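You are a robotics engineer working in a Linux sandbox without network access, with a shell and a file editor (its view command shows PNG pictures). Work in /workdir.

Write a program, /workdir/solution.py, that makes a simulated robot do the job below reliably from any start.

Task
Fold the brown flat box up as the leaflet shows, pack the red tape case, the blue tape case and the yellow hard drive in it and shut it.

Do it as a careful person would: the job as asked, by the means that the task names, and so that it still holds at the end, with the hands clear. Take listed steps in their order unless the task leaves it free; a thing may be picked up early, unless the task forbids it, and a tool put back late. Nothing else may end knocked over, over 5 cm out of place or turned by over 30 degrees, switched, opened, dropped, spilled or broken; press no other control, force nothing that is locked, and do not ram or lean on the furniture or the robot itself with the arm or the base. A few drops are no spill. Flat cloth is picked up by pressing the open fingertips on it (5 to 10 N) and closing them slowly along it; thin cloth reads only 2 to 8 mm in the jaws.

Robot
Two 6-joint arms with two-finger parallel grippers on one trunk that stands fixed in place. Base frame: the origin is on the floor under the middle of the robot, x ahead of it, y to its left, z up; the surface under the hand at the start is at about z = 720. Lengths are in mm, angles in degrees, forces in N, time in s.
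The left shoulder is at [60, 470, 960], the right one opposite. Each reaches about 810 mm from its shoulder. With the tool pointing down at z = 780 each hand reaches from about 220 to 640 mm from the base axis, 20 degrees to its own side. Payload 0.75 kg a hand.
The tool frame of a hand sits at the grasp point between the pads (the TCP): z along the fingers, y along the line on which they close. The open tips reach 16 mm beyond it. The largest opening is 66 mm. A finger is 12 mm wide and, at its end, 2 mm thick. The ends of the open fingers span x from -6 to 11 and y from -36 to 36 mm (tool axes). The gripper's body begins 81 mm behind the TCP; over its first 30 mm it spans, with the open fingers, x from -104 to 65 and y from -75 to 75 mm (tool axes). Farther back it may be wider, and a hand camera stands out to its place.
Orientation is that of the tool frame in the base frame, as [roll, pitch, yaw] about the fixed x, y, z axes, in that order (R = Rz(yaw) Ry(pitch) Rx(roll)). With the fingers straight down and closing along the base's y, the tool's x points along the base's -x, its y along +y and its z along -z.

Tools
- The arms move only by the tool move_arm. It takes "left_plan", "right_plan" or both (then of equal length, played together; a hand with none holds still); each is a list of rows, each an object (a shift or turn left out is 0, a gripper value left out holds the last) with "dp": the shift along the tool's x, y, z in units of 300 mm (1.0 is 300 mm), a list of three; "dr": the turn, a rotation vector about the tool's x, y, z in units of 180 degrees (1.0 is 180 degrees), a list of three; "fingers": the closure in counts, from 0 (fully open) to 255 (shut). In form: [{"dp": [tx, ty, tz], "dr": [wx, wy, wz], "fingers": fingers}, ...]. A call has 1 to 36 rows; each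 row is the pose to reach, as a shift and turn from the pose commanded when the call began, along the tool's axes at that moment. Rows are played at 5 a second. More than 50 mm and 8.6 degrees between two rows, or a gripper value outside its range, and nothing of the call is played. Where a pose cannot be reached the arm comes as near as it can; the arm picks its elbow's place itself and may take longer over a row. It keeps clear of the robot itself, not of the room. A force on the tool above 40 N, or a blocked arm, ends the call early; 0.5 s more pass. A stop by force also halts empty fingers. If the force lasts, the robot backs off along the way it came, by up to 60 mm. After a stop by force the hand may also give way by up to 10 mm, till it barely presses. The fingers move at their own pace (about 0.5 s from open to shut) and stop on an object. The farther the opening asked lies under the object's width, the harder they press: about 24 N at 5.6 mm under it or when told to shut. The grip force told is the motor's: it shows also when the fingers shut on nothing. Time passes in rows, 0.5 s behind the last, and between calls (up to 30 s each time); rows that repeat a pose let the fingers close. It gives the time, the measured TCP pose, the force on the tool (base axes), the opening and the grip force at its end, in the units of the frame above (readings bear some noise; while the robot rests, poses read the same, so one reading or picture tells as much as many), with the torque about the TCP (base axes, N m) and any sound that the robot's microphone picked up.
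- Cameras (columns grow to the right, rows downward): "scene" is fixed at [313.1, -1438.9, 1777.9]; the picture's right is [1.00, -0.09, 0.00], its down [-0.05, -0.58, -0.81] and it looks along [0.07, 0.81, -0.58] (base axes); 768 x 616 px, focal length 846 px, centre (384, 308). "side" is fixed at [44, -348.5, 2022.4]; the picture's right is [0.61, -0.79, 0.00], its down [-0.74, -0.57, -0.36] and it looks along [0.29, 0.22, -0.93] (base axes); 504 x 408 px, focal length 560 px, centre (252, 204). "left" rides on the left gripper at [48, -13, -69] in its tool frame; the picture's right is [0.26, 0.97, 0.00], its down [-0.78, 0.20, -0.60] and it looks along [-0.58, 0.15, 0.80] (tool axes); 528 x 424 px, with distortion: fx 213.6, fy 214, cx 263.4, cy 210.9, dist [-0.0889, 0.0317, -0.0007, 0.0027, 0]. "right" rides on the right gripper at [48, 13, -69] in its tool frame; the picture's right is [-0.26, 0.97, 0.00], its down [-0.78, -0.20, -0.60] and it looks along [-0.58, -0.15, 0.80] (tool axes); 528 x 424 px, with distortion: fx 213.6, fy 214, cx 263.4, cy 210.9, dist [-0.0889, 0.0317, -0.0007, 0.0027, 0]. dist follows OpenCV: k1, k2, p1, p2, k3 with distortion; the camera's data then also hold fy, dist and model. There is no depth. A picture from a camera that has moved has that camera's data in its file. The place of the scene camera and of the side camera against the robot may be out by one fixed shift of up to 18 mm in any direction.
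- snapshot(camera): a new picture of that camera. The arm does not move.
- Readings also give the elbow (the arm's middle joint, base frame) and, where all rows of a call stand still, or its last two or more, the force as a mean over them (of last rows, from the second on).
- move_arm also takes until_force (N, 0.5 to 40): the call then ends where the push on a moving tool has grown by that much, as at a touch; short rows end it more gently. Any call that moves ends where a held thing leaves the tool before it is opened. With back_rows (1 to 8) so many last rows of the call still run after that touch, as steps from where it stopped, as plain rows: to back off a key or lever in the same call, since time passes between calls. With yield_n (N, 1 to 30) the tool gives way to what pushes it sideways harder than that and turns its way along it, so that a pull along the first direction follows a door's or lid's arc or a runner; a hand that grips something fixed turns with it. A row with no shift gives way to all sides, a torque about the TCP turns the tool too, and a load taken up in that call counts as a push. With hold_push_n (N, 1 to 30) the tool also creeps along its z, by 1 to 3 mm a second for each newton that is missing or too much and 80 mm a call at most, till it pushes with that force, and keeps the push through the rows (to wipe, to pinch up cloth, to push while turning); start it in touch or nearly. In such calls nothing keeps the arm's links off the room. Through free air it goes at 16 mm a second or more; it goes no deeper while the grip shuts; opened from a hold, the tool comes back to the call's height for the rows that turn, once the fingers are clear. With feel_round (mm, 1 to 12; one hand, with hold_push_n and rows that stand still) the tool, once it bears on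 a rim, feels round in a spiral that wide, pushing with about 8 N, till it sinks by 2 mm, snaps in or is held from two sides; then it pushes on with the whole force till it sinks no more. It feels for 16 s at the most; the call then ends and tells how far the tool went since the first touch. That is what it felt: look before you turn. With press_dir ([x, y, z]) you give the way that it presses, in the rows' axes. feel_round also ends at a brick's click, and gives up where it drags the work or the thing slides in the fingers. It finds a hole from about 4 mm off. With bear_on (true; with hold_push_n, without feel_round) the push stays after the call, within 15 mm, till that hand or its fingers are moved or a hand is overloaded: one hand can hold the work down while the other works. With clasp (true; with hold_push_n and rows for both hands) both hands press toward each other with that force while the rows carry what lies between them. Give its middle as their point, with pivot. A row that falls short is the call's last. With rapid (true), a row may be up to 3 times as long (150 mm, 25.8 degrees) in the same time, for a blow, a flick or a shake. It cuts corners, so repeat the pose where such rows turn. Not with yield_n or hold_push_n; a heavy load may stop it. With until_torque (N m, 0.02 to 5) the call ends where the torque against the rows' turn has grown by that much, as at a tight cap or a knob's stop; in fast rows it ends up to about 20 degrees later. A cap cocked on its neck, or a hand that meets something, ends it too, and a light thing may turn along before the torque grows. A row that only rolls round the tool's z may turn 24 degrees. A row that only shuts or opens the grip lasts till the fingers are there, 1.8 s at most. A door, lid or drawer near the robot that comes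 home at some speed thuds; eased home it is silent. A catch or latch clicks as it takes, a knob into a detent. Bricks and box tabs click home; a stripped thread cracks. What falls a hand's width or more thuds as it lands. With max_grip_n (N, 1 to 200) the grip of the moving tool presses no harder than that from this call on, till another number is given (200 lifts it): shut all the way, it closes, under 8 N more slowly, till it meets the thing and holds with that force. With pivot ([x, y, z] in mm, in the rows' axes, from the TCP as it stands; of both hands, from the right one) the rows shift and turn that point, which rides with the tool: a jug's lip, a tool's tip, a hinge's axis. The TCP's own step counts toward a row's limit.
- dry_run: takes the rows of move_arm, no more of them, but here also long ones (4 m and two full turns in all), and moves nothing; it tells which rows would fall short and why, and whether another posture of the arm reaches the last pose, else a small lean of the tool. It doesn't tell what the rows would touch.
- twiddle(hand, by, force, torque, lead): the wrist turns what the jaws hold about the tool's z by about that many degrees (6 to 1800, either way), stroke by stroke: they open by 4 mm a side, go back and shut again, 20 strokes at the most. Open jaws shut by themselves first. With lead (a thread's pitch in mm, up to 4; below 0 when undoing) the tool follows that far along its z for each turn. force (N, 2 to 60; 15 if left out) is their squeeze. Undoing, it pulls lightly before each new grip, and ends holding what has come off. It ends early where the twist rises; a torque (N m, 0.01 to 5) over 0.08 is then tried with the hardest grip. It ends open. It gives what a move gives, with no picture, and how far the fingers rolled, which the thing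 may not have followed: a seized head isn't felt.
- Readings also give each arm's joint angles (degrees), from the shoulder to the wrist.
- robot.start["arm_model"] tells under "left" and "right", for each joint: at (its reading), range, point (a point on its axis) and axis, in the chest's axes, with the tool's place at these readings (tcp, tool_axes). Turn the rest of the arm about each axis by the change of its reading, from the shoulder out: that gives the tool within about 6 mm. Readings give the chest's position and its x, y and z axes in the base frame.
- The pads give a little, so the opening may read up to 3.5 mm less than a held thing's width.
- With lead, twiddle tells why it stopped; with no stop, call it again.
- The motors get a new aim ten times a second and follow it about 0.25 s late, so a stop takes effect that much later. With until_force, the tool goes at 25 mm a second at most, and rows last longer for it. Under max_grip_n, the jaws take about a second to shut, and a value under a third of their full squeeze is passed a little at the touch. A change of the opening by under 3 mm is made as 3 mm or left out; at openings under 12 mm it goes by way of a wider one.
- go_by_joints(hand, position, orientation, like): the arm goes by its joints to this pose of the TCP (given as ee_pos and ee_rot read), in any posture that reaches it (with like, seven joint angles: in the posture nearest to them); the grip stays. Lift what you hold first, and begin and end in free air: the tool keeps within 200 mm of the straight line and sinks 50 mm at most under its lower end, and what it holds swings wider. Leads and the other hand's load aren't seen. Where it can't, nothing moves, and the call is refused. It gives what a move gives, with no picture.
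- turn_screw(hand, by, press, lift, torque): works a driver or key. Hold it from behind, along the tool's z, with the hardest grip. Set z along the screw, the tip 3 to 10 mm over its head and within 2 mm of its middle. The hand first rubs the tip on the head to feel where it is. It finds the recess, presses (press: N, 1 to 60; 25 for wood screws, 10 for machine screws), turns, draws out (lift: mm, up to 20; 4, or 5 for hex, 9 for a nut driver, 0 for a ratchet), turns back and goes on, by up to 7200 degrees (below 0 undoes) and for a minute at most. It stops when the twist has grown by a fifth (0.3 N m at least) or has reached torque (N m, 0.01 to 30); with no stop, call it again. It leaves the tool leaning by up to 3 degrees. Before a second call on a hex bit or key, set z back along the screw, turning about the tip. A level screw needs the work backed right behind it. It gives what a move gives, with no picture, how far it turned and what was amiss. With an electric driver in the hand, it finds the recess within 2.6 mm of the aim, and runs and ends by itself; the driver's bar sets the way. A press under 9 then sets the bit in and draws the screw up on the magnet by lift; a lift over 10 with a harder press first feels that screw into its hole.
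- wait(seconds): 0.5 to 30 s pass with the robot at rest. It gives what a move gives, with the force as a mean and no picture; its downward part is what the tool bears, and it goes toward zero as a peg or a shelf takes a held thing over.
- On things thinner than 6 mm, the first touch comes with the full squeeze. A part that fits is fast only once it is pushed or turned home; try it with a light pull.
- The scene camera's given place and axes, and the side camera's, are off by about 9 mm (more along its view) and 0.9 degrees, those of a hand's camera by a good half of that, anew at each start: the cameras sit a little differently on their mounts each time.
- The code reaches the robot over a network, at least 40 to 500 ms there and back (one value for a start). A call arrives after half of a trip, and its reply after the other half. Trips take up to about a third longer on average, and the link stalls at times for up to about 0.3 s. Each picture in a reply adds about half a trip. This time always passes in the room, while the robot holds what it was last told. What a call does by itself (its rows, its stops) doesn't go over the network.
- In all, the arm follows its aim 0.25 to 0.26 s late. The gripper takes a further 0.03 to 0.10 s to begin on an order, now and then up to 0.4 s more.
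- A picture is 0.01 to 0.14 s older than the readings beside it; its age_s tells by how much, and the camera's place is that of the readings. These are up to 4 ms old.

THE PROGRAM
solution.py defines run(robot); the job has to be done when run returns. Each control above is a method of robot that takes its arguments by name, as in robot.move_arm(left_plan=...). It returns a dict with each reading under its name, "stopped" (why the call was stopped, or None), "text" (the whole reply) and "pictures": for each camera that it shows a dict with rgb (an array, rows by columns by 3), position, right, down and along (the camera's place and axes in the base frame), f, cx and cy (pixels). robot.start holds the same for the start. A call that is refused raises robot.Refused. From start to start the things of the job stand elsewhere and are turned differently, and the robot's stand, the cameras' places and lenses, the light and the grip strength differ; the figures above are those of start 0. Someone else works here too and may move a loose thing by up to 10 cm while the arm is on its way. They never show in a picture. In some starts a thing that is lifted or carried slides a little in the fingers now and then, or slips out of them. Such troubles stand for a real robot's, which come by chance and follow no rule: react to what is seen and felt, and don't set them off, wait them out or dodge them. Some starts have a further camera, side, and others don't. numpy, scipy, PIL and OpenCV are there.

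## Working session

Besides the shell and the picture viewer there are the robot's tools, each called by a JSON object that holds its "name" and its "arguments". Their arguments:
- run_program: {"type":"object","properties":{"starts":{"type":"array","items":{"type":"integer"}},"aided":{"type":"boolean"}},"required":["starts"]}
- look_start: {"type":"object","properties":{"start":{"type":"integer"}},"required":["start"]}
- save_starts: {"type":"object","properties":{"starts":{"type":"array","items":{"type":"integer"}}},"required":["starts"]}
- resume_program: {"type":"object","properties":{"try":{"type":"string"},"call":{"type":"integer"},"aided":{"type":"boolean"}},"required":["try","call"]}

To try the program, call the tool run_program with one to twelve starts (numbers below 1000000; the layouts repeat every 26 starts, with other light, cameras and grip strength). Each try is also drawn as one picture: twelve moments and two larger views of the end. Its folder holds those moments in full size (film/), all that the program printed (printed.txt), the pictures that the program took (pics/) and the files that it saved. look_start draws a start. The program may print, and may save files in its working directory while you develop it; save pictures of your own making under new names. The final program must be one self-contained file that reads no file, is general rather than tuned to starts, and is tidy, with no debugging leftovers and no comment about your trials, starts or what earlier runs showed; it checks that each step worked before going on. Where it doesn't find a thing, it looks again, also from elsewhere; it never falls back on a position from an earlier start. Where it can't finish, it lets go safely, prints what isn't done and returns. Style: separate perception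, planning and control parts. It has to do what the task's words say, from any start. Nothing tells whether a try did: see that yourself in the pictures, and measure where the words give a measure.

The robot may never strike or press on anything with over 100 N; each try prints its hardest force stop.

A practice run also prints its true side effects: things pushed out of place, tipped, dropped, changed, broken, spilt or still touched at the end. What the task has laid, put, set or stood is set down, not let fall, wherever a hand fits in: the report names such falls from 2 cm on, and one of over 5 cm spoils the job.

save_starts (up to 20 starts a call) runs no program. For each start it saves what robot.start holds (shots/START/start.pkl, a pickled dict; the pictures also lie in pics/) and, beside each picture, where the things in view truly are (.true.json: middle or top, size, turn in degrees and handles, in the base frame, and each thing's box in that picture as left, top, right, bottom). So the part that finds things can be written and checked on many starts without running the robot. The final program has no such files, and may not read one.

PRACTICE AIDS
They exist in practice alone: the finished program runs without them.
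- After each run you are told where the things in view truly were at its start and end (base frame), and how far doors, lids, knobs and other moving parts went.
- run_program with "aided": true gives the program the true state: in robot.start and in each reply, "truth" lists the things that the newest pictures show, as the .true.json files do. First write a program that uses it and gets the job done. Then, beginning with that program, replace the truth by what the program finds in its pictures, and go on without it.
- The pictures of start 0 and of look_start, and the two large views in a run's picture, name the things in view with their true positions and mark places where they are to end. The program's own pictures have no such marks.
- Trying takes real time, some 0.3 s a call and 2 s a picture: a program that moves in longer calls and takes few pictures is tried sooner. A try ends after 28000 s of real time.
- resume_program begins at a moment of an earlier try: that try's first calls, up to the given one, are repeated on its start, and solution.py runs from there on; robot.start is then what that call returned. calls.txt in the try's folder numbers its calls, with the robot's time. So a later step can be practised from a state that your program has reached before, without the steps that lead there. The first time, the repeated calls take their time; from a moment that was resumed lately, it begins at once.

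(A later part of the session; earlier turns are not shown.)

```bash
cd /workdir; cat dev/harness.py dev/emu.py dev/m3.py dev/g4.py dev/why.py dev/layouts.py
```

```text
"""dev harness: truth in place of perception, logging, save/load"""
import sys,pickle,traceback,time
import sol
from sol import *
np.set_printoptions(precision=1,suppress=True,linewidth=220)
NAMES={'front wall':'front','wall top':'top','inner wall':'inner','back wall':'back','lid flap':'tuck','right lid wing':'right wing','left lid wing':'left wing',
 'sideR':'right side','sideL':'left side','fearR':'right front ear','fearL':'left front ear','bearR':'right back ear','bearL':'left back ear','wingR':'right wing','wingL':'left wing'}
def short(n): return ''.join(w[0] for w in n.split()) if ' ' in n else n[:2]
def things(truth):
    return {NAMES.get(n,n):t for t in truth or [] for n in [t['name'].replace('brown flat box ','').replace('brown flat ','')]}
def hinge_mid(n):
    p=PANELS[n];ax=np.abs(p.axis);on=p.outline[np.abs((p.outline-p.hinge)@ax[::-1])<1]@ax
    return np.r_[np.array(p.hinge)*ax[::-1]+ax*(on.max()+on.min())/2,1.5]
class DevRig(Rig):
    calls=0;verbose=True
    def __init__(s,robot):
        super().__init__(robot);s.known={};s.now={};s.shots=[];s.take(robot.start)
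    def take(s,r):
        s.now=things(r.get('truth'));s.known.update(s.now)
    def call(s,name,**kw):
        s.calls+=1;r=super().call(name,**kw);s.last=r;s.take(r);s.t=r.get('t',getattr(s,'t',0))
        for l in r['text'].split('\n'):
            if l and not l.startswith(('t:','left_','right_','chest','left joints','right joints','taken','stops so far')): print('TEXT',s.calls,l[:200])
        for side in SIDES:
          if side+'_plan' in kw and s.verbose and name=='move_arm' and apply(s.arms[side].pose,TIP)[2]<TABLE+s.verbose: s.report(side,len(kw[side+'_plan']))
        return r
    def log(s,side,r,tag=''):
        a=s.arms[side];c=joints_for(side,a.command,a.q);T=tool_pose(side,a.q)
        Jr=np.array([rotvec(tool_pose(side,a.q+d)[:3,:3]@T[:3,:3].T) for d in np.eye(6)*1e-3]).T*1e3
        tau=jacobian(side,a.q,np.zeros(3)).T@a.force*np.degrees(1e-3)+Jr.T@np.array(r[side+'_torque'])
        s.__dict__.setdefault('data',[]).append(dict(tag=tag,side=side,cmd=c,q=a.q.copy(),tau=tau,F=a.force.copy(),aim=a.aim.copy(),sense=a.sense.copy(),load=a.load.copy(),push=a.push.copy()))
    def true_angles(s): return {n:s.known[n]['now'] for n in CREASES if n in s.known}
    def true_box(s):
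        b=s.known['box'];x=np.array([*b['centre'][:2],b['yaw']]);F=panel_poses({**dict.fromkeys(CREASES,0.),**s.true_angles()})
        ns=[n for n in CREASES if 'pivot' in s.now.get(n,{}) and 'wing' not in n and 'ear' not in n]
        if len(ns)>2 and 'box' in s.now:
            P=np.array([apply(F[n],hinge_mid(n)) for n in ns]+[[0,0,1.5]]);Q=np.array([s.now[n]['pivot'] for n in ns]+[b['centre']])
            x=least_squares(lambda x:(apply(lying(x),P)-Q)[:,:2].ravel(),x).x
        return lying(x)
    def state(s):
        b=s.known.get('box',{});a=s.true_angles();last=getattr(s,'shown',{});ch={n:v for n,v in a.items() if abs(v-last.get(n,0))>=2.5};s.shown={**last,**ch}
        return 'box %s %s%s %s'%([int(v) for v in b.get('centre',[])[:2]],b.get('yaw'),' tilt%s'%b['tilt'] if b.get('tilt') else '',' '.join('%s=%.0f'%(short(n),v) for n,v in ch.items()))
    def report(s,side,n):
        if 'box' not in s.known: return
        a=s.arms[side];B=s.true_box();f=lambda v:'[%s]'%' '.join('%.0f'%x for x in v)
        print('%d %s%d tip %s miss %s F %s gap %.0f | %s'%(s.calls,side[0],n,f(apply(inv(B)@a.pose,TIP)),f(a.miss@B[:3,:3]),f(a.force@B[:3,:3]),a.gap,s.state()))
class TruthEyes:
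    def __init__(s,rig,scene,record=False): s.rig=rig;s.scene=scene;s.record=record
    def look_at_box(s,touched=()):
        rig=s.rig
        for cam in (('left','right','scene','side') if s.record else ('side',)):
            p=rig.picture(cam)
            if s.record: rig.shots.append((rig.calls,cam,p,{k:(a.q.copy(),a.gap) for k,a in rig.arms.items()},rig.true_box(),rig.true_angles()))
        s.scene.box=rig.true_box();s.scene.angles.update(rig.true_angles())
        for n,t in rig.known.items():
            if n in ITEM_SIZES: s.scene.items[n]=lying([*t['centre'][:2],t['yaw']],t['foot_top_z'][0])
            if n=='small work board': s.scene.bystanders['board']=Block(lying([*t['centre'][:2],t['yaw']],726),BOARD_SIZE/2)
        if touched: print(rig.calls,'look',rig.state())
def setup(robot,offsets=None,record=False):
    rig=DevRig(robot);rig.verbose=45;scene=Scene();eyes=TruthEyes(rig,scene,record)
    for k,v in (offsets or {}).items(): rig.arms[k].offset=v
    return Hands(rig,eyes,scene)
def save(hands,name):
    rig=hands.rig;r,shots=rig.robot,rig.shots;rig.robot=None;rig.shots=[];pickle.dump(hands,open(name+'.pkl','wb'));rig.robot=r
    if shots: pickle.dump(shots,open(name+'_shots.pkl','wb'))
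    print('saved',name,'at call',rig.calls,'t',rig.t)
def load(robot,path):
    hands=pickle.load(open('/workdir/runs/'+path+'.pkl','rb'));hands.rig.robot=robot;return hands
def guard(main):
    def run(robot):
        try: main(robot)
        except Exception: traceback.print_exc(file=sys.stdout)
        print(' '*3000)
    return run
"""My own rough physics model of box and arms, with the robot's call interface (design aid only)."""
import mujoco
from clear import *
from ctl import slerp
import sol
STIFF=np.array([5.5,3.4,3.9,1.6,2.,1.]);FRICTION=np.array([.18,.9,.46,.26,.33,.25]);sag=lambda k,q:sol.droop(k,q)[0]
LAG=5
def fmt(a): return ' '.join('%.6g'%v for v in np.ravel(a))
def crease_len(n):
    _,pt,ax,poly=PANELS[n];poly=np.array(poly,float);ax=np.array(ax,float);nr=np.array([-ax[1],ax[0]])
    on=poly[np.abs((poly-pt)@nr)<1]@ax;return on.max()-on.min()
def xml(place,mu,mut,kc,items):
    meshes=[];M=1e-3
    def panel(n,origin):
        par,pt,ax,poly=PANELS[n];o=np.array([0,0,0.]) if par is None else np.array([pt[0],pt[1],1.5])
        poly=np.array(poly,float)
        if n=='inner': poly=np.array(symmetric([(96.3,-167),(99.1,-126.3)]))
        V=np.array([[x,y,z] for x,y in poly for z in (0,3)])-o;meshes.append('<mesh name="%s" vertex="%s"/>'%(n,fmt(V*M)))
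        if par is None: s='<body name="floor" pos="%s" euler="0 0 %g"><freejoint name="box"/>'%(fmt(np.array([place[0],place[1],720])*M),place[2])
        else:
            k=kc/14.5*crease_len(n)*M*57.3
            s='<body name="%s" pos="%s"><joint name="%s" axis="%g %g 0" stiffness="%g" damping="%g" armature="2e-5" range="-90 178"/>'%(n,fmt((o-origin)*M),n,ax[0],ax[1],k,k*.012)
        G='density="170" contype="1" conaffinity="3" friction="%g"'%mut
        box=lambda x0,x1,y0,y1:'<geom type="box" pos="%s" size="%s" %s/>'%(fmt((np.array([(x0+x1)/2,(y0+y1)/2,1.5])-o)*M),fmt(np.array([x1-x0,y1-y0,3])*M/2),G)
        if n=='floor': s+=box(-101.5,101.5,-67.4,76.5)+box(-101.5,101.5,-76.5,-71.9)+box(-39,39,-71.9,-67.4)+box(74,101.5,-71.9,-67.4)+box(-101.5,-74,-71.9,-67.4)
        else: s+='<geom type="mesh" mesh="%s" %s/>'%(n,G)
        if n=='inner': s+=box(40,73,-169.9,-167)+box(-73,-40,-169.9,-167)
        return s+''.join(panel(c,o) for c,v in PANELS.items() if v[0]==n)+'</body>'
    box=panel('floor',np.zeros(3));arms='';act='';eq=''
    for sg in (1,-1):
        V=[(x,sg*y,16-b) for b,lo,hi in((0,-3.5,8.5),(66,-27,29)) for x in(lo,hi) for y in(.05*b,min(1.6+.42*b,26))]
        meshes.append('<mesh name="f%d" vertex="%s"/>'%(sg,fmt(np.array(V)*M)))
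    for side,s in SIGN.items():
        J=lambda i,ax:'<joint name="%s%d" axis="%s" frictionloss="%g" damping="%g" armature="%g" solreffriction=".005 1" solimpfriction=".99 .999 .001"/>'%(side,i,fmt(ax),FRICTION[i]*STIFF[i],STIFF[i]*57.3*.08,STIFF[i]*.05)
        I='<inertial pos="0 0 0" mass=".2" diaginertia="1e-3 1e-3 1e-3"/>';G='contype="2" conaffinity="0" priority="1" friction="%g" condim="4"'%mu
        F=''.join('<body name="%sf%d" gravcomp="1"><inertial pos="0 0 0" mass=".1" diaginertia="1e-4 1e-4 1e-4"/><joint name="%sf%d" type="slide" axis="0 %d 0" range="-.0003 .034" damping="100" armature="1"/><geom name="%sf%d" type="mesh" mesh="f%d" %s/></body>'%(side,g,side,g,g,side,g,g,G) for g in(1,-1))
        hand='<geom name="%srail" type="box" size=".02 .075 .0135" pos="0 0 -.0865" %s/><geom name="%sbracket" type="box" size=".04 .023 .02" pos="-.076 0 -.12" %s/><geom name="%scam" type="box" size=".013 .013 .011" pos=".052 %g -.075" %s/>'%(side,G,side,G,side,.013*s,G)
        arms+='<body pos="%s" gravcomp="1">%s%s%s<body pos=".06 0 .3" gravcomp="1">%s%s<body pos="0 0 .3" gravcomp="1">%s%s%s%s<body name="%stool" pos="0 0 .1998" gravcomp="1">%s%s%s</body></body></body></body>'%(fmt(SHOULDER[side]*M),I,J(0,[0,0,s]),J(1,[0,1,0]),I,J(2,[0,1,0]),I,J(3,[0,0,s]),J(4,[0,1,0]),J(5,[0,0,s]),side,I,hand,F)
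        act+=''.join('<position joint="%s%d" kp="%g"/>'%(side,i,STIFF[i]*57.3) for i in range(6))+'<position joint="%sf1" kp="17000" forcelimited="true" forcerange="-66 66"/>'%side
        eq+='<joint joint1="%sf1" joint2="%sf-1" solref=".005 1" solimp=".99 .999 .001"/>'%(side,side)
    its=''.join('<body name="item%d" pos="%s" euler="0 0 %g"><freejoint/><geom type="box" size="%s" mass=".07" contype="1" conaffinity="3" friction="%g"/></body>'%(i,fmt(np.array(p)*M),yaw,fmt(np.array(sz)*M/2),mut) for i,(p,yaw,sz) in enumerate(items))
    return '<mujoco><compiler angle="degree"/><option timestep=".002" integrator="implicitfast" cone="elliptic" impratio="10" noslip_iterations="2"/><default><geom solref=".005 1" solimp=".97 .995 .001"/></default><asset>%s</asset><worldbody><geom name="table" type="plane" size="2 2 .1" pos="0 0 .72" contype="1" conaffinity="3" friction="%g"/>%s%s%s</worldbody><actuator>%s</actuator><equality>%s</equality></mujoco>'%(''.join(meshes),mut,box,its,arms,act,eq)
class Emu:
    class Refused(Exception): pass
    def __init__(s,place=(420,-150,180),mu=.9,mut=.55,kc=1.5,angles=None,items=(),park=None,grip=33.):
        s.grip=grip
        s.m=mujoco.MjModel.from_xml_string(xml(place,mu,mut,kc,items));s.d=mujoco.MjData(s.m)
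        s.adr={n:s.m.joint(n).qposadr[0] for n in HINGES};s.ha=np.array(list(s.adr.values()));s.rho=np.zeros(len(s.ha))
        s.qa={k:np.array([s.m.joint(k+str(i)).qposadr[0] for i in range(6)]) for k in SIGN};s.u={k:7*i for i,k in enumerate(SIGN)}
        s.hist={};s.lag=LAG;s.qp={};s.cmd={};s.qc={};s.qf={};s.want={k:66. for k in SIGN};s.fg={k:66. for k in SIGN};s.limit={k:grip for k in SIGN};s.frames=[];s.film=False;s.latched=False;s.peak=0
        for i,n in enumerate(HINGES): s.rho[i]=(angles or {}).get(n,0);s.d.qpos[s.ha[i]]=np.radians(s.rho[i])
        s.jid=np.array([s.m.joint(n).id for n in HINGES]);s.k0=s.m.jnt_stiffness[s.jid].copy();s.far=np.maximum((np.abs(s.rho)+9)/.62,14.5);s.dof={k:np.array([s.m.joint(k+str(i)).dofadr[0] for i in range(6)]) for k in SIGN}
        for k in SIGN:
            s.put(k,ik(k,pose([300,-SIGN[k]*400,1000],np.diag([-1.,1,-1]))))
            for g in(1,-1): s.d.qpos[s.m.joint('%sf%d'%(k,g)).qposadr[0]]=.033
        s.run(.3);s.start=s.reply()
    def put(s,k,q): s.cmd[k]=fk(k,q);s.qc[k]=q.copy();s.qf[k]=q.copy();s.d.qpos[s.qa[k]]=np.radians(q+sag(k,q))
    def angles(s): return dict(zip(HINGES,np.degrees(s.d.qpos[s.ha])))
    def B(s): b=s.d.body('floor');return pose(b.xpos*1e3,b.xmat.reshape(3,3))
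    def gap(s,k): return sum(s.d.qpos[s.m.joint('%sf%d'%(k,g)).qposadr[0]] for g in(1,-1))*1e3
    def force(s,k):
        F=np.zeros(3);f=np.zeros(6)
        for i,c in enumerate(s.d.contact):
            for g,sg in((c.geom1,-1),(c.geom2,1)):
                if s.m.geom(g).name.startswith(k): mujoco.mj_contactForce(s.m,s.d,i,f);F+=sg*c.frame.reshape(3,3).T@f[:3]
        return F
    def run(s,t,to=None):
        s.sag={k:sag(k,s.qc[k]) for k in SIGN}
        play={k:np.zeros(6) for k in SIGN}
        for k in SIGN:
            load=-sol.jacobian(k,s.qc[k],sol.TIP).T@s.force(k)*np.degrees(1e-3)/STIFF;s.m.dof_frictionloss[s.dof[k]]=sol.droop(k,s.qc[k],load)[1]*STIFF
        n=int(round(t/.02));q0={k:v.copy() for k,v in s.qc.items()}
        for i in range(n):
            for k in SIGN:
                if to and k in to: s.qc[k]=q0[k]+(to[k]-q0[k])*(i+1)/n
                s.qf[k]+=(s.qc[k]-s.qf[k])*.13;h=s.hist.setdefault(k,[s.want[k]]*s.lag);h.append(s.want[k]);s.fg[k]+=np.clip(h.pop(0)-s.fg[k],-2.6,2.6)
                s.qp[k]=np.clip(s.qp.get(k,s.qf[k]),s.qf[k]-play[k],s.qf[k]+play[k]);s.d.ctrl[s.u[k]:s.u[k]+6]=np.radians(s.qp[k]+s.sag[k]);s.d.ctrl[s.u[k]+6]=(s.fg[k]-(6 if s.want[k]<.1 else 0))/2e3
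                s.m.actuator_forcerange[s.u[k]+6]=[-2*s.limit[k],2*s.limit[k]]
            th=np.degrees(s.d.qpos[s.ha]);s.far=np.maximum(s.far,np.abs(th));span=.38*s.far+9
            s.rho=np.clip(s.rho,th-np.maximum(.38*th+9,14.5),th+np.maximum(-.38*th+9,14.5));s.m.jnt_stiffness[s.jid]=s.k0*14.5/span*np.interp(s.far,[14.5,40],[1,.92])
            s.m.qpos_spring[s.ha]=np.radians(s.rho)
            a=s.angles()
            s.latched=abs(a['front']-90)<6 and a['top']+a['inner']>174 and a['top']>80
            mujoco.mj_step(s.m,s.d,10)
            if s.film and int(round(s.d.time/.02))%10==0: s.frames.append((s.d.time,s.d.geom_xpos.copy(),s.d.geom_xmat.copy(),s.angles()))
        s.peak=max(s.peak,*(np.linalg.norm(s.force(k)) for k in SIGN))
    def reply(s,stopped=None):
        r={'t':s.d.time,'stopped':stopped,'text':'','pictures':{}}
        for k in SIGN:
            q=np.degrees(s.d.qpos[s.qa[k]]);T=fk(k,q)
            r.update({k+'_ee_pos':T[:3,3],k+'_ee_rot':rpy(T[:3,:3]),k+'_joint angles':np.insert(q,2,0),k+'_contact_force':s.force(k),k+'_torque':np.zeros(3),k+'_finger_gap':s.gap(k),k+'_grasp_force':abs(s.d.actuator_force[s.u[k]+6])/2})
        B=s.B();r['truth']=[{'name':'box','centre':list(B[:3,3]+[0,0,1.5]),'yaw':round(rpy(B[:3,:3])[2],1),'tilt':int(np.degrees(np.arccos(min(1,B[2,2]))))}]+[{'name':n,'now':v} for n,v in s.angles().items()]
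        return r
    def move_arm(s,left_plan=None,right_plan=None,max_grip_n=None,**kw):
        plans={k:p for k,p in(('left',left_plan),('right',right_plan)) if p};base={k:s.cmd[k] for k in plans}
        for k in plans:
            if max_grip_n: s.limit[k]=min(s.grip,max_grip_n)
        for i in range(len(list(plans.values())[0])):
            to={}
            for k,p in plans.items():
                row=p[i];s.cmd[k]=base[k]@pose(np.array(row['dp'])*300,from_rotvec(np.array(row['dr'])*180));to[k]=ik(k,s.cmd[k],s.qc[k])
                if 'fingers' in row:
                    w=66*(1-row['fingers']/255);d=w-s.want[k]
                    if abs(d)>=3 or w<.1: s.want[k]=w
                    elif abs(d)>=1.5: s.want[k]=min(66,s.want[k]+3*np.sign(d))
            s.run(.2,to)
            for k in plans:
                if np.linalg.norm(s.force(k))>40:
                    for k in plans: q=np.degrees(s.d.qpos[s.qa[k]]);s.qc[k]=q;s.cmd[k]=fk(k,q)
                    s.run(.5);return s.reply('force limit in row %d'%(i+1))
        s.run(.9);return s.reply()
    def go_by_joints(s,hand,position,orientation,like):
        q=np.delete(like,2);s.cmd[hand]=fk(hand,q);s.run(1.,{hand:q});s.run(.8);return s.reply()
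    def wait(s,seconds): s.run(seconds);return s.reply()
    def snapshot(s,camera): return {'stopped':None,'text':'','truth':s.reply()['truth'],'pictures':{camera:None}}
    def draw(s,name,view,centre,n=12,scale=2.,size=(330,290),frames=None,cols=4,only=None):
        """view: rows right, up of the picture, in the base frame."""
        frames=frames or s.frames;view=np.array(view,float);tiles=[]
        for i in np.linspace(0,len(frames)-1,n).round().astype(int):
            t,X,Rm,a=frames[i];im=np.full((size[1],size[0],3),255,'u1');px=lambda P:(((P-centre)@view.T*[1,-1]*scale+np.array(size)/2)*16).astype('i4')
            if abs(view[1][2])>.9: y=px(np.array([[0,0,720.]]))[0,1]//16;cv2.line(im,(0,y),(size[0],y),(150,150,150))
            for g in range(1,s.m.ngeom):
                nm=s.m.geom(g).name or s.m.body(s.m.geom_bodyid[g]).name;hand=nm.startswith(('left','right'))
                if only and not hand and not nm.startswith(only): continue
                if s.m.geom_dataid[g]>=0: m=s.m.geom_dataid[g];V=s.m.mesh_vert[s.m.mesh_vertadr[m]:s.m.mesh_vertadr[m]+s.m.mesh_vertnum[m]]
                else: V=np.array([[x,y,z] for x in(-1,1) for y in(-1,1) for z in(-1,1)])*s.m.geom_size[g]
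                cv2.polylines(im,[cv2.convexHull(px((V@Rm[g].reshape(3,3).T+X[g])*1e3))],True,(200,0,0) if hand else (0,140,0) if 'ear' in nm else (0,0,200) if 'wing' in nm else (20,70,130),1,cv2.LINE_AA,4)
            cv2.putText(im,'%.1f '%t+' '.join('%s%.0f'%(k[:2]+k[-1]*(k[-1] in'RL'),v) for k,v in a.items() if abs(v)>3 and (not only or k.startswith(only)))[:50],(2,12),0,.36,(0,0,0));cv2.rectangle(im,(0,0),(size[0]-1,size[1]-1),(0,0,0));tiles.append(im)
        cv2.imwrite('/workdir/viz/'+name+'.png',np.vstack([np.hstack(tiles[i:i+cols]) for i in range(0,n,cols)]))
from harness import *
from layouts import layout
def scene_of(n):
    T=layout(n);b=T['brown flat box'];S=Scene();S.box=lying([*b['centre'][:2],b['yaw']]);w=T.get('small work board') or T['blue tape case']
    S.bystanders['board']=Block(lying([*w['centre'][:2],w['yaw']],726),BOARD_SIZE/2)
    for k in ITEM_SIZES:
        if k in T: S.items[k]=lying([*T[k]['centre'][:2],T[k]['yaw']],732)
    return S
if __name__=='__main__':
  for n in range(26):
    S=scene_of(n);here=place_of(S.box);flat=box_room(S,here)
    S.angles.update({k:85. for k in CREASES if 'ear' in k or 'side' in k},front=20,top=60)
    P=list(front_plans('left',20));best=[]
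    for turns in ((0,),(0,-10,10,-20,20,-30,30)):
      got='none'
      for place,cost in itertools.chain([(here,0)],places_for_box(S,turns)):
        c=ranked(P,replace(S,box=lying(place)))[0]
        if c.room>5: got='%s cost %.0f'%((place-here).round(),cost);break
      best.append(got)
    print(n,np.r_[here[:2],wrap(here[2]-180)].round(),'board',place_of(S.bystanders['board'].pose).round(),'room flat %.0f'%flat,best)
from harness import *
import multiprocessing as mp
A0=dict.fromkeys(CREASES,0.);A1={**A0,'left side':94,'right side':94};A2={**A1,**{e:76 for e in EARS}}
A3={**A2,'front':90,'top':85,'inner':95,'left side':90,'right side':90,'left front ear':90,'right front ear':90};A4={**A3,'left wing':93,'right wing':93,'tuck':55};A5={**A4,'back':35}
def slot(x): return [Plan(s,[Key(raised(T,HOVER+10),60),Key(T,60)],c,None,('lid','tuck')) for g,c in item_grips() for s in('left',) for T in[lying([x,3,90],3)@g] if c<1]
def steps():
  return {'sR':(A0,Step(list(flap_plans('right side',40,160)))),'sL':(A0,Step(list(flap_plans('left side',40,160)))),
  **{short(e):(A1,Step(list(ear_plans(e,-43)),HOLDS)) for e in EARS},
  'top':(A2,Step(list(flap_plans('top',35,122)))),'lift':({**A2,'top':65},Step(list(front_lift_plans(65)),REAR_HOLDS)),'roll':({**A2,'top':65,'front':28},Step(list(front_plans(28)),REAR_HOLDS)),
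  'qR':(A3,Step(list(ear_squaring_plans('right back ear',76)),HOLDS)),'qL':(A3,Step(list(ear_squaring_plans('left back ear',76)),HOLDS)),
  'wR':(A3,Step(list(flap_plans('right wing',40,150)))),'wL':(A3,Step(list(flap_plans('left wing',40,150)))),'tu':(A3,Step(list(flap_plans('tuck',25,100)))),
  'raise':(A4,Step(list(lid_lift_plans(0)),HOLDS)),'pack':(A5,Step(slot(-50))),'shut':(A5,Step(list(lid_sweep_plans(35)),list(stop_plans(55))))}
ST=steps()
def job(place):
    out=[]
    for k,(A,st) in ST.items():
        t=time.time();w,h,room=st.choose(Scene(box=lying(place),angles=dict(A)));out.append((room,w.plan.cost+(h.plan.cost if h else 0),time.time()-t))
    return out
if __name__=='__main__':
    P=list(itertools.product((340,380,420,460,500),range(-220,101,40),(150,165,180,195,210)))
    R=np.array(mp.Pool(2).map(job,P,4));pickle.dump((P,list(ST),R),open('/workdir/viz/maps.pkl','wb'));print(dict(zip(ST,R[:,:,2].mean(0).round(2))))
from g4 import *
def why(ch,S,other=None):
    p=ch.plan;way=joint_way(p.side,[S.box@k.pose for k in p.keys])
    if way is None: return p.side[0]+' unreachable'
    shape=ArmShape.joined([ArmShape.at(p.side,q,k.gap) for q,k in zip(way,p.keys)])
    d=dict(ends=2*(min((way-JOINT_RANGE[:,0]).min(),(JOINT_RANGE[:,1]-way).min())-6),elbow=way[:,2].min()-34,wrist=(way[:,4]*np.sign(way[0,4])).min()-12,stand=shape.distance_to_block(STAND)-15,table=4*(shape.palm[:,2].min()-TABLE-3.5))
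    if S.obstacles(): d['things']=min(shape.distance_to_block(b)-6 for b in S.obstacles())
    if p.avoid: B=S.panel_blocks();d['panels']=3*(min(B[n].distance(shape.hand).min() for n in p.avoid)-6)
    if other is not None and other.shape is not None: d['arm']=shape.distance_to_arm(other.shape)-18
    return p.side[0]+' c%.1f '%p.cost+' '.join('%s %.0f'%kv for kv in d.items() if kv[1]<10)
def explain(name,place):
    A,st=ST[name];S=Scene(box=lying(place),angles=dict(A));w,h,room=st.choose(S)
    print(name,place,'room %.0f'%room,'| work',why(w,S,h),'| hold',why(h,S) if h else '')
if __name__=='__main__':
    for n in sys.argv[1:]:
        for place in [(340,-100,180),(380,-60,180),(380,-20,180),(380,-60,210),(380,-60,150),(420,-20,180),(420,-60,195)]: explain(n,place)
import json,glob,numpy as np
def layout(n):
    T={}
    for f in glob.glob('/workdir/shots/%d/pics/*.true.json'%n):
        d=json.load(open(f))
        for t in (d if isinstance(d,list) else [v for v in d.values() if isinstance(v,list) and v and isinstance(v[0],dict)][0]): T[t['name']]=t
    return T
if __name__=='__main__':
    from box import *
    for n in range(26):
        T=layout(n);b=T['brown flat box'];B=box_pose(*b['centre'][:2],b['yaw']);w=T.get('small work board') or T['blue tape case']
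        W=box_pose(*w['centre'][:2],w['yaw']);C=apply(inv(B)@W,[[sx*70,sy*130,0] for sx in (1,-1) for sy in (1,-1)])
        d=lambda k,p:np.linalg.norm((np.array(p)[:2]-SHOULDER[k][:2]))
        it=[T[k]['centre'] for k in ('red tape case','blue tape case','yellow hard drive') if k in T]
        print(n,'box',b['centre'][:2],(b['yaw']%360)-180,'board',w['centre'][:2],w['yaw'],'nearest y %.0f'%C[:,1].max(),'| L,R floor %.0f %.0f front %.0f %.0f'%(d('left',b['centre']),d('right',b['centre']),d('left',apply(B,[0,-120,0])),d('right',apply(B,[0,-120,0]))),'items L',[int(d('left',p)) for p in it],'R',[int(d('right',p)) for p in it])
```

```bash
cd /workdir/dev; python3 layouts.py | cut -c1-200; cat exp.py calib.py see.py cam.py t_leaf.py
```

```text
0 box [446.0, -185.0] -1.0 board [435.0, 192.0] 160.0 nearest y -231 | L,R floor 760 480 front 661 561 items L [497, 466, 450] R [677, 760, 845]
1 box [421.0, -96.0] -6.0 board [398.0, 281.0] 25.0 nearest y -225 | L,R floor 671 520 front 582 619 items L [323, 387, 458] R [881, 823, 770]
2 box [514.0, -208.0] 8.0 board [498.0, 166.0] -40.0 nearest y -234 | L,R floor 816 524 front 710 580 items L [546, 533, 531] R [857, 772, 687]
3 box [396.0, -86.0] -15.0 board [498.0, 284.0] 68.0 nearest y -298 | L,R floor 650 510 front 573 620 items L [391, 475, 560] R [863, 871, 887]
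4 box [410.0, -228.0] -22.0 board [301.0, 90.0] 11.0 nearest y -107 | L,R floor 781 426 front 707 530 items L [372, 449, 529] R [681, 609, 540]
5 box [481.0, -235.0] -26.0 board [405.0, 170.0] -158.0 nearest y -192 | L,R floor 821 482 front 762 585 items L [534, 457, 383] R [675, 727, 783]
6 box [449.0, -180.0] -9.0 board [384.0, 161.0] -129.0 nearest y -201 | L,R floor 758 485 front 670 577 items L [532, 447, 363] R [696, 709, 731]
7 box [438.0, -79.0] 5.0 board [364.0, 223.0] -106.0 nearest y -195 | L,R floor 667 544 front 565 629 items L [471, 391, 315] R [773, 756, 749]
8 box [451.0, -119.0] 2.0 board [402.0, 225.0] -114.0 nearest y -226 | L,R floor 707 525 front 608 609 items L [504, 420, 338] R [782, 774, 776]
9 box [410.0, -17.0] 9.0 board [356.0, 306.0] 142.0 nearest y -188 | L,R floor 600 572 front 495 661 items L [335, 338, 362] R [750, 830, 912]
10 box [404.0, -102.0] -14.0 board [366.0, 239.0] -114.0 nearest y -230 | L,R floor 667 504 front 589 611 items L [467, 383, 301] R [775, 772, 778]
11 box [420.0, -126.0] -25.0 board [358.0, 161.0] 72.0 nearest y -149 | L,R floor 696 498 front 637 611 items L [357, 429, 505] R [692, 697, 713]
12 box [440.0, -154.0] -4.0 board [315.0, 155.0] 149.0 nearest y -152 | L,R floor 731 494 front 637 584 items L [441, 405, 384] R [590, 675, 759]
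13 box [444.0, -167.0] 8.0 board [557.0, 186.0] 100.0 nearest y -259 | L,R floor 744 489 front 635 559 items L [509, 572, 639] R [763, 823, 886]
14 box [405.0, -250.0] -30.0 board [384.0, 89.0] -118.0 nearest y -209 | L,R floor 798 409 front 737 519 items L [580, 500, 423] R [654, 646, 647]
15 box [462.0, -174.0] 9.0 board [418.0, 149.0] 176.0 nearest y -183 | L,R floor 759 499 front 650 565 items L [535, 480, 433] R [639, 715, 792]
16 box [397.0, -71.0] -7.0 board [464.0, 240.0] 113.0 nearest y -191 | L,R floor 637 522 front 549 626 items L [418, 464, 520] R [751, 816, 885]
17 box [400.0, -77.0] 2.0 board [521.0, 272.0] 28.0 nearest y -197 | L,R floor 644 520 front 543 613 items L [438, 501, 570] R [919, 873, 834]
18 box [491.0, -222.0] -16.0 board [435.0, 157.0] 35.0 nearest y -213 | L,R floor 815 497 front 740 589 items L [407, 488, 570] R [769, 730, 699]
19 box [489.0, -257.0] 11.0 board [510.0, 73.0] -92.0 nearest y -222 | L,R floor 844 479 front 732 524 items L [667, 600, 537] R [760, 705, 656]
20 box [404.0, -31.0] 1.0 board [374.0, 319.0] -177.0 nearest y -218 | L,R floor 608 558 front 512 655 items L [396, 348, 315] R [772, 849, 927]
21 box [463.0, -100.0] 4.0 board [497.0, 214.0] 11.0 nearest y -173 | L,R floor 698 547 front 599 629 items L [454, 506, 566] R [874, 811, 751]
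22 box [468.0, -128.0] 7.0 board [428.0, 230.0] 24.0 nearest y -215 | L,R floor 724 532 front 620 606 items L [371, 439, 512] R [846, 790, 740]
23 box [413.0, -169.0] -13.0 board [362.0, 172.0] 178.0 nearest y -180 | L,R floor 730 464 front 646 565 items L [485, 424, 372] R [632, 709, 788]
24 box [390.0, -127.0] -29.0 board [347.0, 173.0] -109.0 nearest y -150 | L,R floor 682 476 front 627 593 items L [490, 413, 339] R [717, 704, 702]
25 box [446.0, -188.0] -21.0 board [367.0, 132.0] -91.0 nearest y -160 | L,R floor 763 478 front 694 582 items L [518, 456, 403] R [716, 675, 642]
from calib import *
import pickle,sys,traceback
np.set_printoptions(precision=1,suppress=True,linewidth=220)
DOWN=np.diag([-1.,1,-1])
def truth(rig,r=None):
    return {t['name'].replace('brown flat box ','').replace('brown flat ',''):t for t in (r or rig.last)['truth']}
def report(rig,tag,side=None,B=None):
    T=truth(rig);b=T.get('box',{})
    s=' '.join('%s=%.0f'%(n,t['now']) for n,t in T.items() if 'now' in t and abs(t['now'])>=2.5)
    out='%d %s | box %s %s t%s | %s'%(rig.calls,tag,[int(v) for v in b.get('centre',[])],b.get('yaw'),b.get('tilt'),s)
    for k in ([side] if isinstance(side,str) else side or []):
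        a=rig.arm[k];f=lambda T:apply(inv(B)@T,[2.5,0,TIP])
        out+=' | %s tip %s err %s rot %s F %s gap %.1f/%.0f'%(k[0],f(a.T),f(a.T)-f(a.goal),rotvec(a.goal[:3,:3].T@a.T[:3,:3]),a.force,a.gap,a.grip)
    print(out)
def save(rig,name,**kw):
    r=rig.robot;rig.robot=None;pickle.dump((rig,kw),open(name+'.pkl','wb'));rig.robot=r;print('saved',name,'at call',rig.calls)
def load(robot,path):
    rig,kw=pickle.load(open('/workdir/runs/'+path+'.pkl','rb'));rig.robot=robot;return rig,kw
def rig20(robot):
    rig=Rig(robot);rig.arm['right'].offset=np.array([-.71,-.36,.08,1.81,1.0,-1.1]);rig.arm['left'].offset=np.array([.51,0,-.25,-.37,.03,-1.82])
    return rig,pose([403.3,-31.6,720],rz(-179.1))

def pick(side,T):
    """the half turn about z that keeps the wrist nearer its middle"""
    U=T@pose([5,0,0],rz(180));qs=[ik(side,X) for X in (T,U)]
    if qs[0] is None: raise ValueError('reach')
    return T[:3,:3] if abs(qs[0][5])<abs(qs[1][5]) else U[:3,:3]
def guard(main):
    def run(robot):
        try: main(robot)
        except Exception: traceback.print_exc(file=sys.stdout)
        print(' '*3000)
    return run

def span(B,a,b,flip,lean=0.):
    """tool pose with its fingertips at a and b (box frame)"""
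    a,b=np.array(a,float),np.array(b,float);y=unit(b-a);z=unit(np.array([0,0,-1.])+y*y[2])
    return B@at_tip((a+b)/2,frame(z,y*flip)@ry(lean))
def best_flip(side,f):
    return min((1,-1),key=lambda s:abs(ik(side,f(s))[5]))
def on_panel(B,angles,name,point,toward,flip=1,tilt=0.,lean=0.):
    """tool gripping a panel by its faces, tips at the flat-blank point, pointing along 'toward' (flat-blank direction)"""
    F=B@panel_frames(angles)[name]
    return F@at_tip([point[0],point[1],CARD/2],frame([toward[0],toward[1],0],[0,0,flip])@rx(tilt*flip)@ry(lean))
up=lambda T,h:pose([0,0,h])@T
def relocate(rig,cal,B,side='right'):
    p=rig.look(side);C=cal.camera(side,rig.arm[side].q);pic=Picture(p);x=np.array([B[0,3],B[1,3],rpy(B[:3,:3])[2]])
    for reach in (25,12,5,3):
        m,n,g=pic.outline(inv(box_pose(*x))@C,EDGE_P,EDGE_N,reach)
        x=least_squares(lambda x:((project(p,inv(box_pose(*x))@C,EDGE_P[g])[0]-m[g])*n[g]).sum(1),x,loss='cauchy',f_scale=reach/5).x
    return box_pose(*x)
def now(rig,name):
    return truth(rig).get(name,{}).get('now',np.nan)

NAMES={'right side':'sideR','left side':'sideL','right front ear':'fearR','left front ear':'fearL','right back ear':'bearR','left back ear':'bearL','front wall':'front','wall top':'top','inner wall':'inner','back wall':'back','lid':'lid','lid flap':'tuck','right lid wing':'wingR','left lid wing':'wingL'}
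KNOWN={}
def truth(rig,r=None):
    r=r or rig.last
    for t in r.get('truth') or []:
        n=t['name'].replace('brown flat box ','').replace('brown flat ','');KNOWN[NAMES.get(n,n)]=t
    return {NAMES.get(n,n):t for t in r.get('truth') or [] for n in [t['name'].replace('brown flat box ','').replace('brown flat ','')]}
def true_angles(rig): truth(rig);return {n:KNOWN[n]['now'] for n in HINGES if n in KNOWN}
def hinge_mid(n):
    _,pt,ax,poly=PANELS[n];poly=np.array(poly,float);ax=np.abs(ax);on=poly[np.abs((poly-pt)@ax[::-1])<1]@ax
    return np.r_[np.array(pt)*ax[::-1]+ax*(on.max()+on.min())/2,1.5]
def true_box(rig,cam='side'):
    if cam: rig.look(cam);T=truth(rig,{'truth':rig.truth})
    else: T=truth(rig)
    b=T['box'];x=np.array([*b['centre'][:2],b['yaw']]);F=panel_frames({n:KNOWN[n]['now'] for n in HINGES if n in KNOWN})
    ns=[n for n in HINGES if 'pivot' in T.get(n,{}) and 'wing' not in n and 'ear' not in n]
    if len(ns)>2:
        P=np.array([apply(F[n],hinge_mid(n)) for n in ns]+[[0,0,1.5]]);Q=np.array([T[n]['pivot'] for n in ns]+[b['centre']])
        x=least_squares(lambda x:(apply(box_pose(*x),P)-Q)[:,:2].ravel(),x).x
    return box_pose(*x)
def now(rig,name): return true_angles(rig).get(name,np.nan)
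from see import *
from ctl import *
from clear import *
class Calibration:
    """Joint offsets and camera mounts, fitted to pictures of the flat blank."""
    def __init__(s,start):
        s.mount={k:inv(read_pose(start,k))@cam_pose(start['pictures'][k]) for k in SIGN}
        for k in SIGN: s.mount[k][:3,3]=[48,13*SIGN[k],-69]
        s.mount.update({k:cam_pose(p) for k,p in start['pictures'].items() if k not in SIGN})
        s.shift={k:np.zeros(6) for k in s.mount};s.offset={k:np.zeros(6) for k in SIGN};s.seen=[];s.places=[]
    def camera(s,name,q=None,offset=None,shift=None):
        T=s.mount[name]@delta(s.shift[name] if shift is None else shift)
        return fk(name,q+(s.offset[name] if offset is None else offset))@T if name in SIGN else T
    def add(s,name,q,T,H):
        C=np.linalg.inv(H+1e-6*np.eye(6))+np.diag(np.repeat([.5,.1] if name in SIGN else [.3,.02],3)**2)
        s.seen.append((name,q,T,np.linalg.cholesky(np.linalg.inv(C)).T,len(s.places)-1))
    def solve(s):
        names=list(s.mount);n=len(names)
        def split(x): return dict(zip(names,x[:6*n].reshape(-1,6))),dict(zip(SIGN,x[6*n:6*n+12].reshape(2,6))),x[6*n+12:].reshape(-1,3)
        spread=np.concatenate([np.repeat([3.5,.35] if k in SIGN else [12,.7],3) for k in names]+[np.full(12,1.5)])
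        def res(x):
            shift,offset,places=split(x)
            return np.concatenate([x[:len(spread)]/spread]+[W@twist(inv(box_pose(*places[i])@T)@s.camera(k,q,offset.get(k),shift[k])) for k,q,T,W,i in s.seen])
        x=np.concatenate([s.shift[k] for k in names]+[s.offset[k] for k in SIGN]+s.places)
        r=least_squares(res,x,loss='soft_l1',f_scale=2.)
        s.shift,s.offset,places=split(r.x);s.places=list(places)
        return np.sqrt((r.fun[len(spread):].reshape(-1,6)**2).mean(1))
def survey_poses(side,cal,B,count,other):
    rng=np.random.default_rng(1);found=[];DOWN=np.diag([-1.,1,-1]);p=other
    for _ in range(1500):
        pos=[rng.uniform(300,450),B[1,3]+SIGN[side]*-rng.uniform(-60,220),rng.uniform(850,940)]
        R=from_rotvec([SIGN[side]*rng.uniform(-15,50),rng.uniform(-25,15),0])@rz(rng.uniform(-90,90))@DOWN
        q=reachable(side,pose(pos,R),12.)
        if q is None or q[4]<20 or abs(q[3])>80: continue
        P,r=arm_points(side,q,66)
        if P[:,0].max()>560 or (block_distance(P,*STAND)-r).min()<30: continue
        uv,z=project(p,inv(B)@cal.camera(side,q),EDGE_P)
        n=(in_view(p,uv,z,15)&(uv[:,1]<190+110*(abs(uv[:,0]-263)<70))).sum()
        found.append((n,q))
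        if len(found)>300: break
    found.sort(key=lambda f:-f[0]);Q=np.array([q for n,q in found[:max(len(found)//3,count)]]);w=np.array([2,2,2,1.5,1.5,1]);chosen=[Q[0]]
    while len(chosen)<count: chosen.append(Q[np.min([np.linalg.norm((Q-c)*w,axis=1) for c in chosen],0).argmax()])
    return sorted(chosen,key=lambda q:q[5])
PARK={k:pose([300,-SIGN[k]*400,1000],np.diag([-1.,1,-1])) for k in SIGN}
def calibrate(rig,start,count=7):
    cal=Calibration(start);x,y,yaw,sc=find_blank([(p,cam_pose(p)) for p in start['pictures'].values()]);cal.places.append(np.array([x,y,yaw],float))
    def take(name,p=None):
        p=p or rig.look(name);q=rig.arm[name].q.copy() if name in SIGN else None
        T,H,n=Picture(p).fit_blank(inv(box_pose(*cal.places[-1]))@cal.camera(name,q))
        if n>50: cal.add(name,q,T,H);cal.solve()
        return n
    take('right',start['pictures']['right'])
    rig.jump('right',PARK['right'])
    for side in ('left','right'):
        ns=[]
        for q in survey_poses(side,cal,box_pose(*cal.places[-1]),count,start['pictures'][side]):
            rig.jump(side,fk(side,q),q);ns.append(take(side))
        print(side,ns)
        if side=='left':
            rig.jump(side,PARK[side]);print([take(k) for k in cal.mount if k not in SIGN])
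    print('res',cal.solve().round(1));print('place',cal.places,'\noffset',cal.offset,'\nshift',cal.shift)
    for k in SIGN: rig.arm[k].offset=cal.offset[k]
    return cal
from box import *
from scipy.optimize import least_squares
from scipy.ndimage import map_coordinates
EDGE_P,EDGE_N=blank_edge()
def delta(x): return pose(x[:3],from_rotvec(x[3:6]))
def twist(T): return np.r_[T[:3,3],rotvec(T[:3,:3])]
def cardness(rgb):
    rgb=rgb.astype('f4');r,g,b=rgb[...,0],rgb[...,1],rgb[...,2]
    warm=np.clip(((r-b)/(r+30)-.13)/.12,0,1)*np.clip(((g-b)/np.maximum(r-b,1)-.25)/.15,0,1)
    return warm*np.clip((r-50)/50,0,1)
def in_view(p,uv,z,m=0):
    h,w=p['rgb'].shape[:2];return (z>15)&(uv[...,0]>=m)&(uv[...,0]<w-m)&(uv[...,1]>=m)&(uv[...,1]<h-m)
def find_blank(views,res=5.):
    """Coarse place of the flat blank from (picture, camera pose) pairs: x, y, yaw, score."""
    xs=np.arange(-100,1050,res);ys=np.arange(-850,650,res);X,Y=np.meshgrid(xs,ys,indexing='ij')
    G=np.stack([X,Y,np.full_like(X,TABLE+CARD)],-1);total=np.zeros(X.shape,'f4');weight=np.zeros(X.shape,'f4')
    for p,T in views:
        uv,z=project(p,T,G);rgb=cv2.remap(cv2.blur(p['rgb'],(3,3)),uv[...,0].astype('f4'),uv[...,1].astype('f4'),cv2.INTER_LINEAR)
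        w=in_view(p,uv,z)*np.where(rgb.max(2)<45,.25,1.)
        total+=w*(2*cardness(rgb)-1);weight+=w
    score=(total/np.maximum(weight,1)).astype('f4')
    k=np.arange(-66,67)*res;K=np.stack([*np.meshgrid(k,k,indexing='ij'),np.zeros((133,133))],-1);best=(-9,)
    for yaw in range(0,360,4):
        m=on_blank(K@rz(yaw)).astype('u1');ring=cv2.dilate(m,np.ones((11,11),'u1'))-m
        c=cv2.filter2D(score,-1,(m/m.sum()-ring/ring.sum()).astype('f4'),borderType=cv2.BORDER_CONSTANT)
        i,j=np.unravel_index(c.argmax(),c.shape)
        if c[i,j]>best[0]: best=(float(c[i,j]),xs[i],ys[j],yaw)
    return best[1],best[2],best[3],best[0]
class Picture:
    def __init__(s,p):
        s.p=p;rgb=cv2.GaussianBlur(p['rgb'].astype('f4'),(0,0),.8)
        s.lum=.6*rgb[...,0]+.4*rgb[...,1];s.warm=(rgb[...,0]-rgb[...,2])/(rgb.sum(2)+30)
    def outline(s,T,P,N,reach):
        """Where the bright card ends near the points P, searched along their normals in the picture."""
        uv,z=project(s.p,T,P);t=project(s.p,T,P+np.cross([0,0,1],N))[0]-uv
        n=np.c_[t[:,1],-t[:,0]]/(np.linalg.norm(t,axis=1)[:,None]+1e-9);n*=np.sign(((project(s.p,T,P+N)[0]-uv)*n).sum(1))[:,None]
        k=np.arange(-reach,reach+.01,.5);Q=uv[:,None]+k[None,:,None]*n[:,None]
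        f=lambda im,o:map_coordinates(im,[Q[...,1]+o*n[:,None,1],Q[...,0]+o*n[:,None,0]],order=1,mode='nearest')
        g=f(s.lum,-.75)-f(s.lum,.75);a,b=f(s.lum,-3),f(s.lum,3.5)
        ok=(f(s.warm,-3)>.06)&(b>.13*a)&(b<.75*a)
        i=np.clip((g*ok).argmax(1),1,len(k)-2);r=np.arange(len(P));g0,g1,g2=g[r,i-1],g[r,i],g[r,i+1]
        sub=np.clip((g0-g2)/(2*np.minimum(g0-2*g1+g2,-1e-6)),-1,1)*.5
        return uv+(k[i]+sub)[:,None]*n,n,ok[r,i]&(g1>10)&in_view(s.p,uv,z,6)
    def fit_blank(s,T,reaches=(30,20,12,6,3,2.5),slack=(30,5)):
        """Camera pose in the blank's frame, its information matrix and the number of outline points that agree."""
        T0=T;prior=1/np.repeat(slack,3)
        for reach in reaches:
            m,n,g=s.outline(T,EDGE_P,EDGE_N,reach)
            if g.sum()<20: return T,np.zeros((6,6)),0
            res=lambda x:((project(s.p,T@delta(x),EDGE_P[g])[0]-m[g])*n[g]).sum(1)
            for _ in range(4):
                r=res(np.zeros(6));J=np.array([res(d)-r for d in np.eye(6)*1e-3]).T*1e3
                w=1/(1+(r/(reach/5))**2)/(reach/5)**2;H=J.T@(J*w[:,None])
                T=T@delta(-np.linalg.solve(H+np.diag(prior**2),J.T@(w*r)+prior**2*twist(inv(T0)@T)))
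        return T,H/8,int((np.abs(res(np.zeros(6)))<.8).sum())
from kin import *
import cv2
def cam_pose(p):
    R=np.array([p['right'],p['down'],p['along']],float).T
    u,_,vt=np.linalg.svd(R); return pose(p['position'],u@vt)
def project(p,T,P):
    X=(np.asarray(P,float)-T[:3,3])@T[:3,:3]
    z=np.maximum(X[...,2],1e-3); x=X[...,0]/z; y=X[...,1]/z
    if 'dist' in p and p['dist'] is not None:
        k1,k2,p1,p2,k3=p['dist']; r2=x*x+y*y; r2c=np.minimum(r2,4.0)
        g=1+r2c*(k1+r2c*(k2+r2c*k3))
        x,y=x*g+2*p1*x*y+p2*(r2+2*x*x),y*g+p1*(r2+2*y*y)+2*p2*x*y
    return np.stack([p['f']*x+p['cx']-.5,p.get('fy',p['f'])*y+p['cy']-.5],-1),X[...,2]
def ortho(p,T,B,xr,yr,res,z):
    xs=np.arange(xr[0],xr[1],res); ys=np.arange(yr[0],yr[1],res)
    X,Y=np.meshgrid(xs,ys,indexing='ij')
    P=apply(B,np.stack([X,Y,np.full_like(X,z)],-1))
    uv,d=project(p,T,P)
    return cv2.remap(p['rgb'],uv[...,0].astype('f4'),uv[...,1].astype('f4'),cv2.INTER_CUBIC)
from see import *
import pickle,json
np.set_printoptions(precision=1,suppress=True,linewidth=200)
def quad(p):
    rgb=cv2.GaussianBlur(p['rgb'],(0,0),1).astype('f4');r,g,b=rgb[...,0],rgb[...,1],rgb[...,2]
    m=((r>130)&((r-b)/r<.27)).astype('u1');m=cv2.morphologyEx(m,cv2.MORPH_OPEN,np.ones((3,3)))
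    m=cv2.morphologyEx(m,cv2.MORPH_CLOSE,np.ones((5,5)))
    cs,_=cv2.findContours(m,cv2.RETR_EXTERNAL,cv2.CHAIN_APPROX_NONE);c=max(cs,key=cv2.contourArea);h=cv2.convexHull(c)
    return cv2.approxPolyDP(h,8,True)[:,0].astype(float)
for s in (2,5,13,15,16,21,23,0,3,7,10,18):
    d=pickle.load(open(f'../shots/{s}/start.pkl','rb'));T={}
    for t in json.load(open(f'../shots/{s}/pics/000_side.true.json'))['things']: T[t['name']]=t
    b=T['brown flat box'];B=box_pose(*b['centre'][:2],b['yaw'])
    p=d['pictures']['side'];Tc,H,n=Picture(p).fit_blank(inv(B)@cam_pose(p));q=quad(p)
    p2=d['pictures']['scene'];Tc2,H,n=Picture(p2).fit_blank(inv(B)@cam_pose(p2));q2=quad(p2)
    def ray(p,T,u): return T[:3,3],unit(T[:3,:3]@[(u[0]+.5-p['cx'])/p['f'],(u[1]+.5-p['cy'])/p['f'],1])
    unit=lambda v:v/np.linalg.norm(v);out=[]
    for u in q:
        best=[]
        for v in q2:
            (a,da),(c,dc)=ray(p,B@Tc,u),ray(p2,B@Tc2,v);t=np.linalg.lstsq(np.c_[da,-dc],c-a,rcond=None)[0];X=a+da*t[0];Y=c+dc*t[1]
            if 700<X[2]<1100: best.append((np.linalg.norm(X-Y),(X+Y)/2))
        if best and min(best,key=lambda z:z[0])[0]<10: out.append(min(best,key=lambda z:z[0])[1])
    print(s,b['centre'][:2],b['yaw'],len(q),len(q2),*[o.round(0) for o in out])
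```

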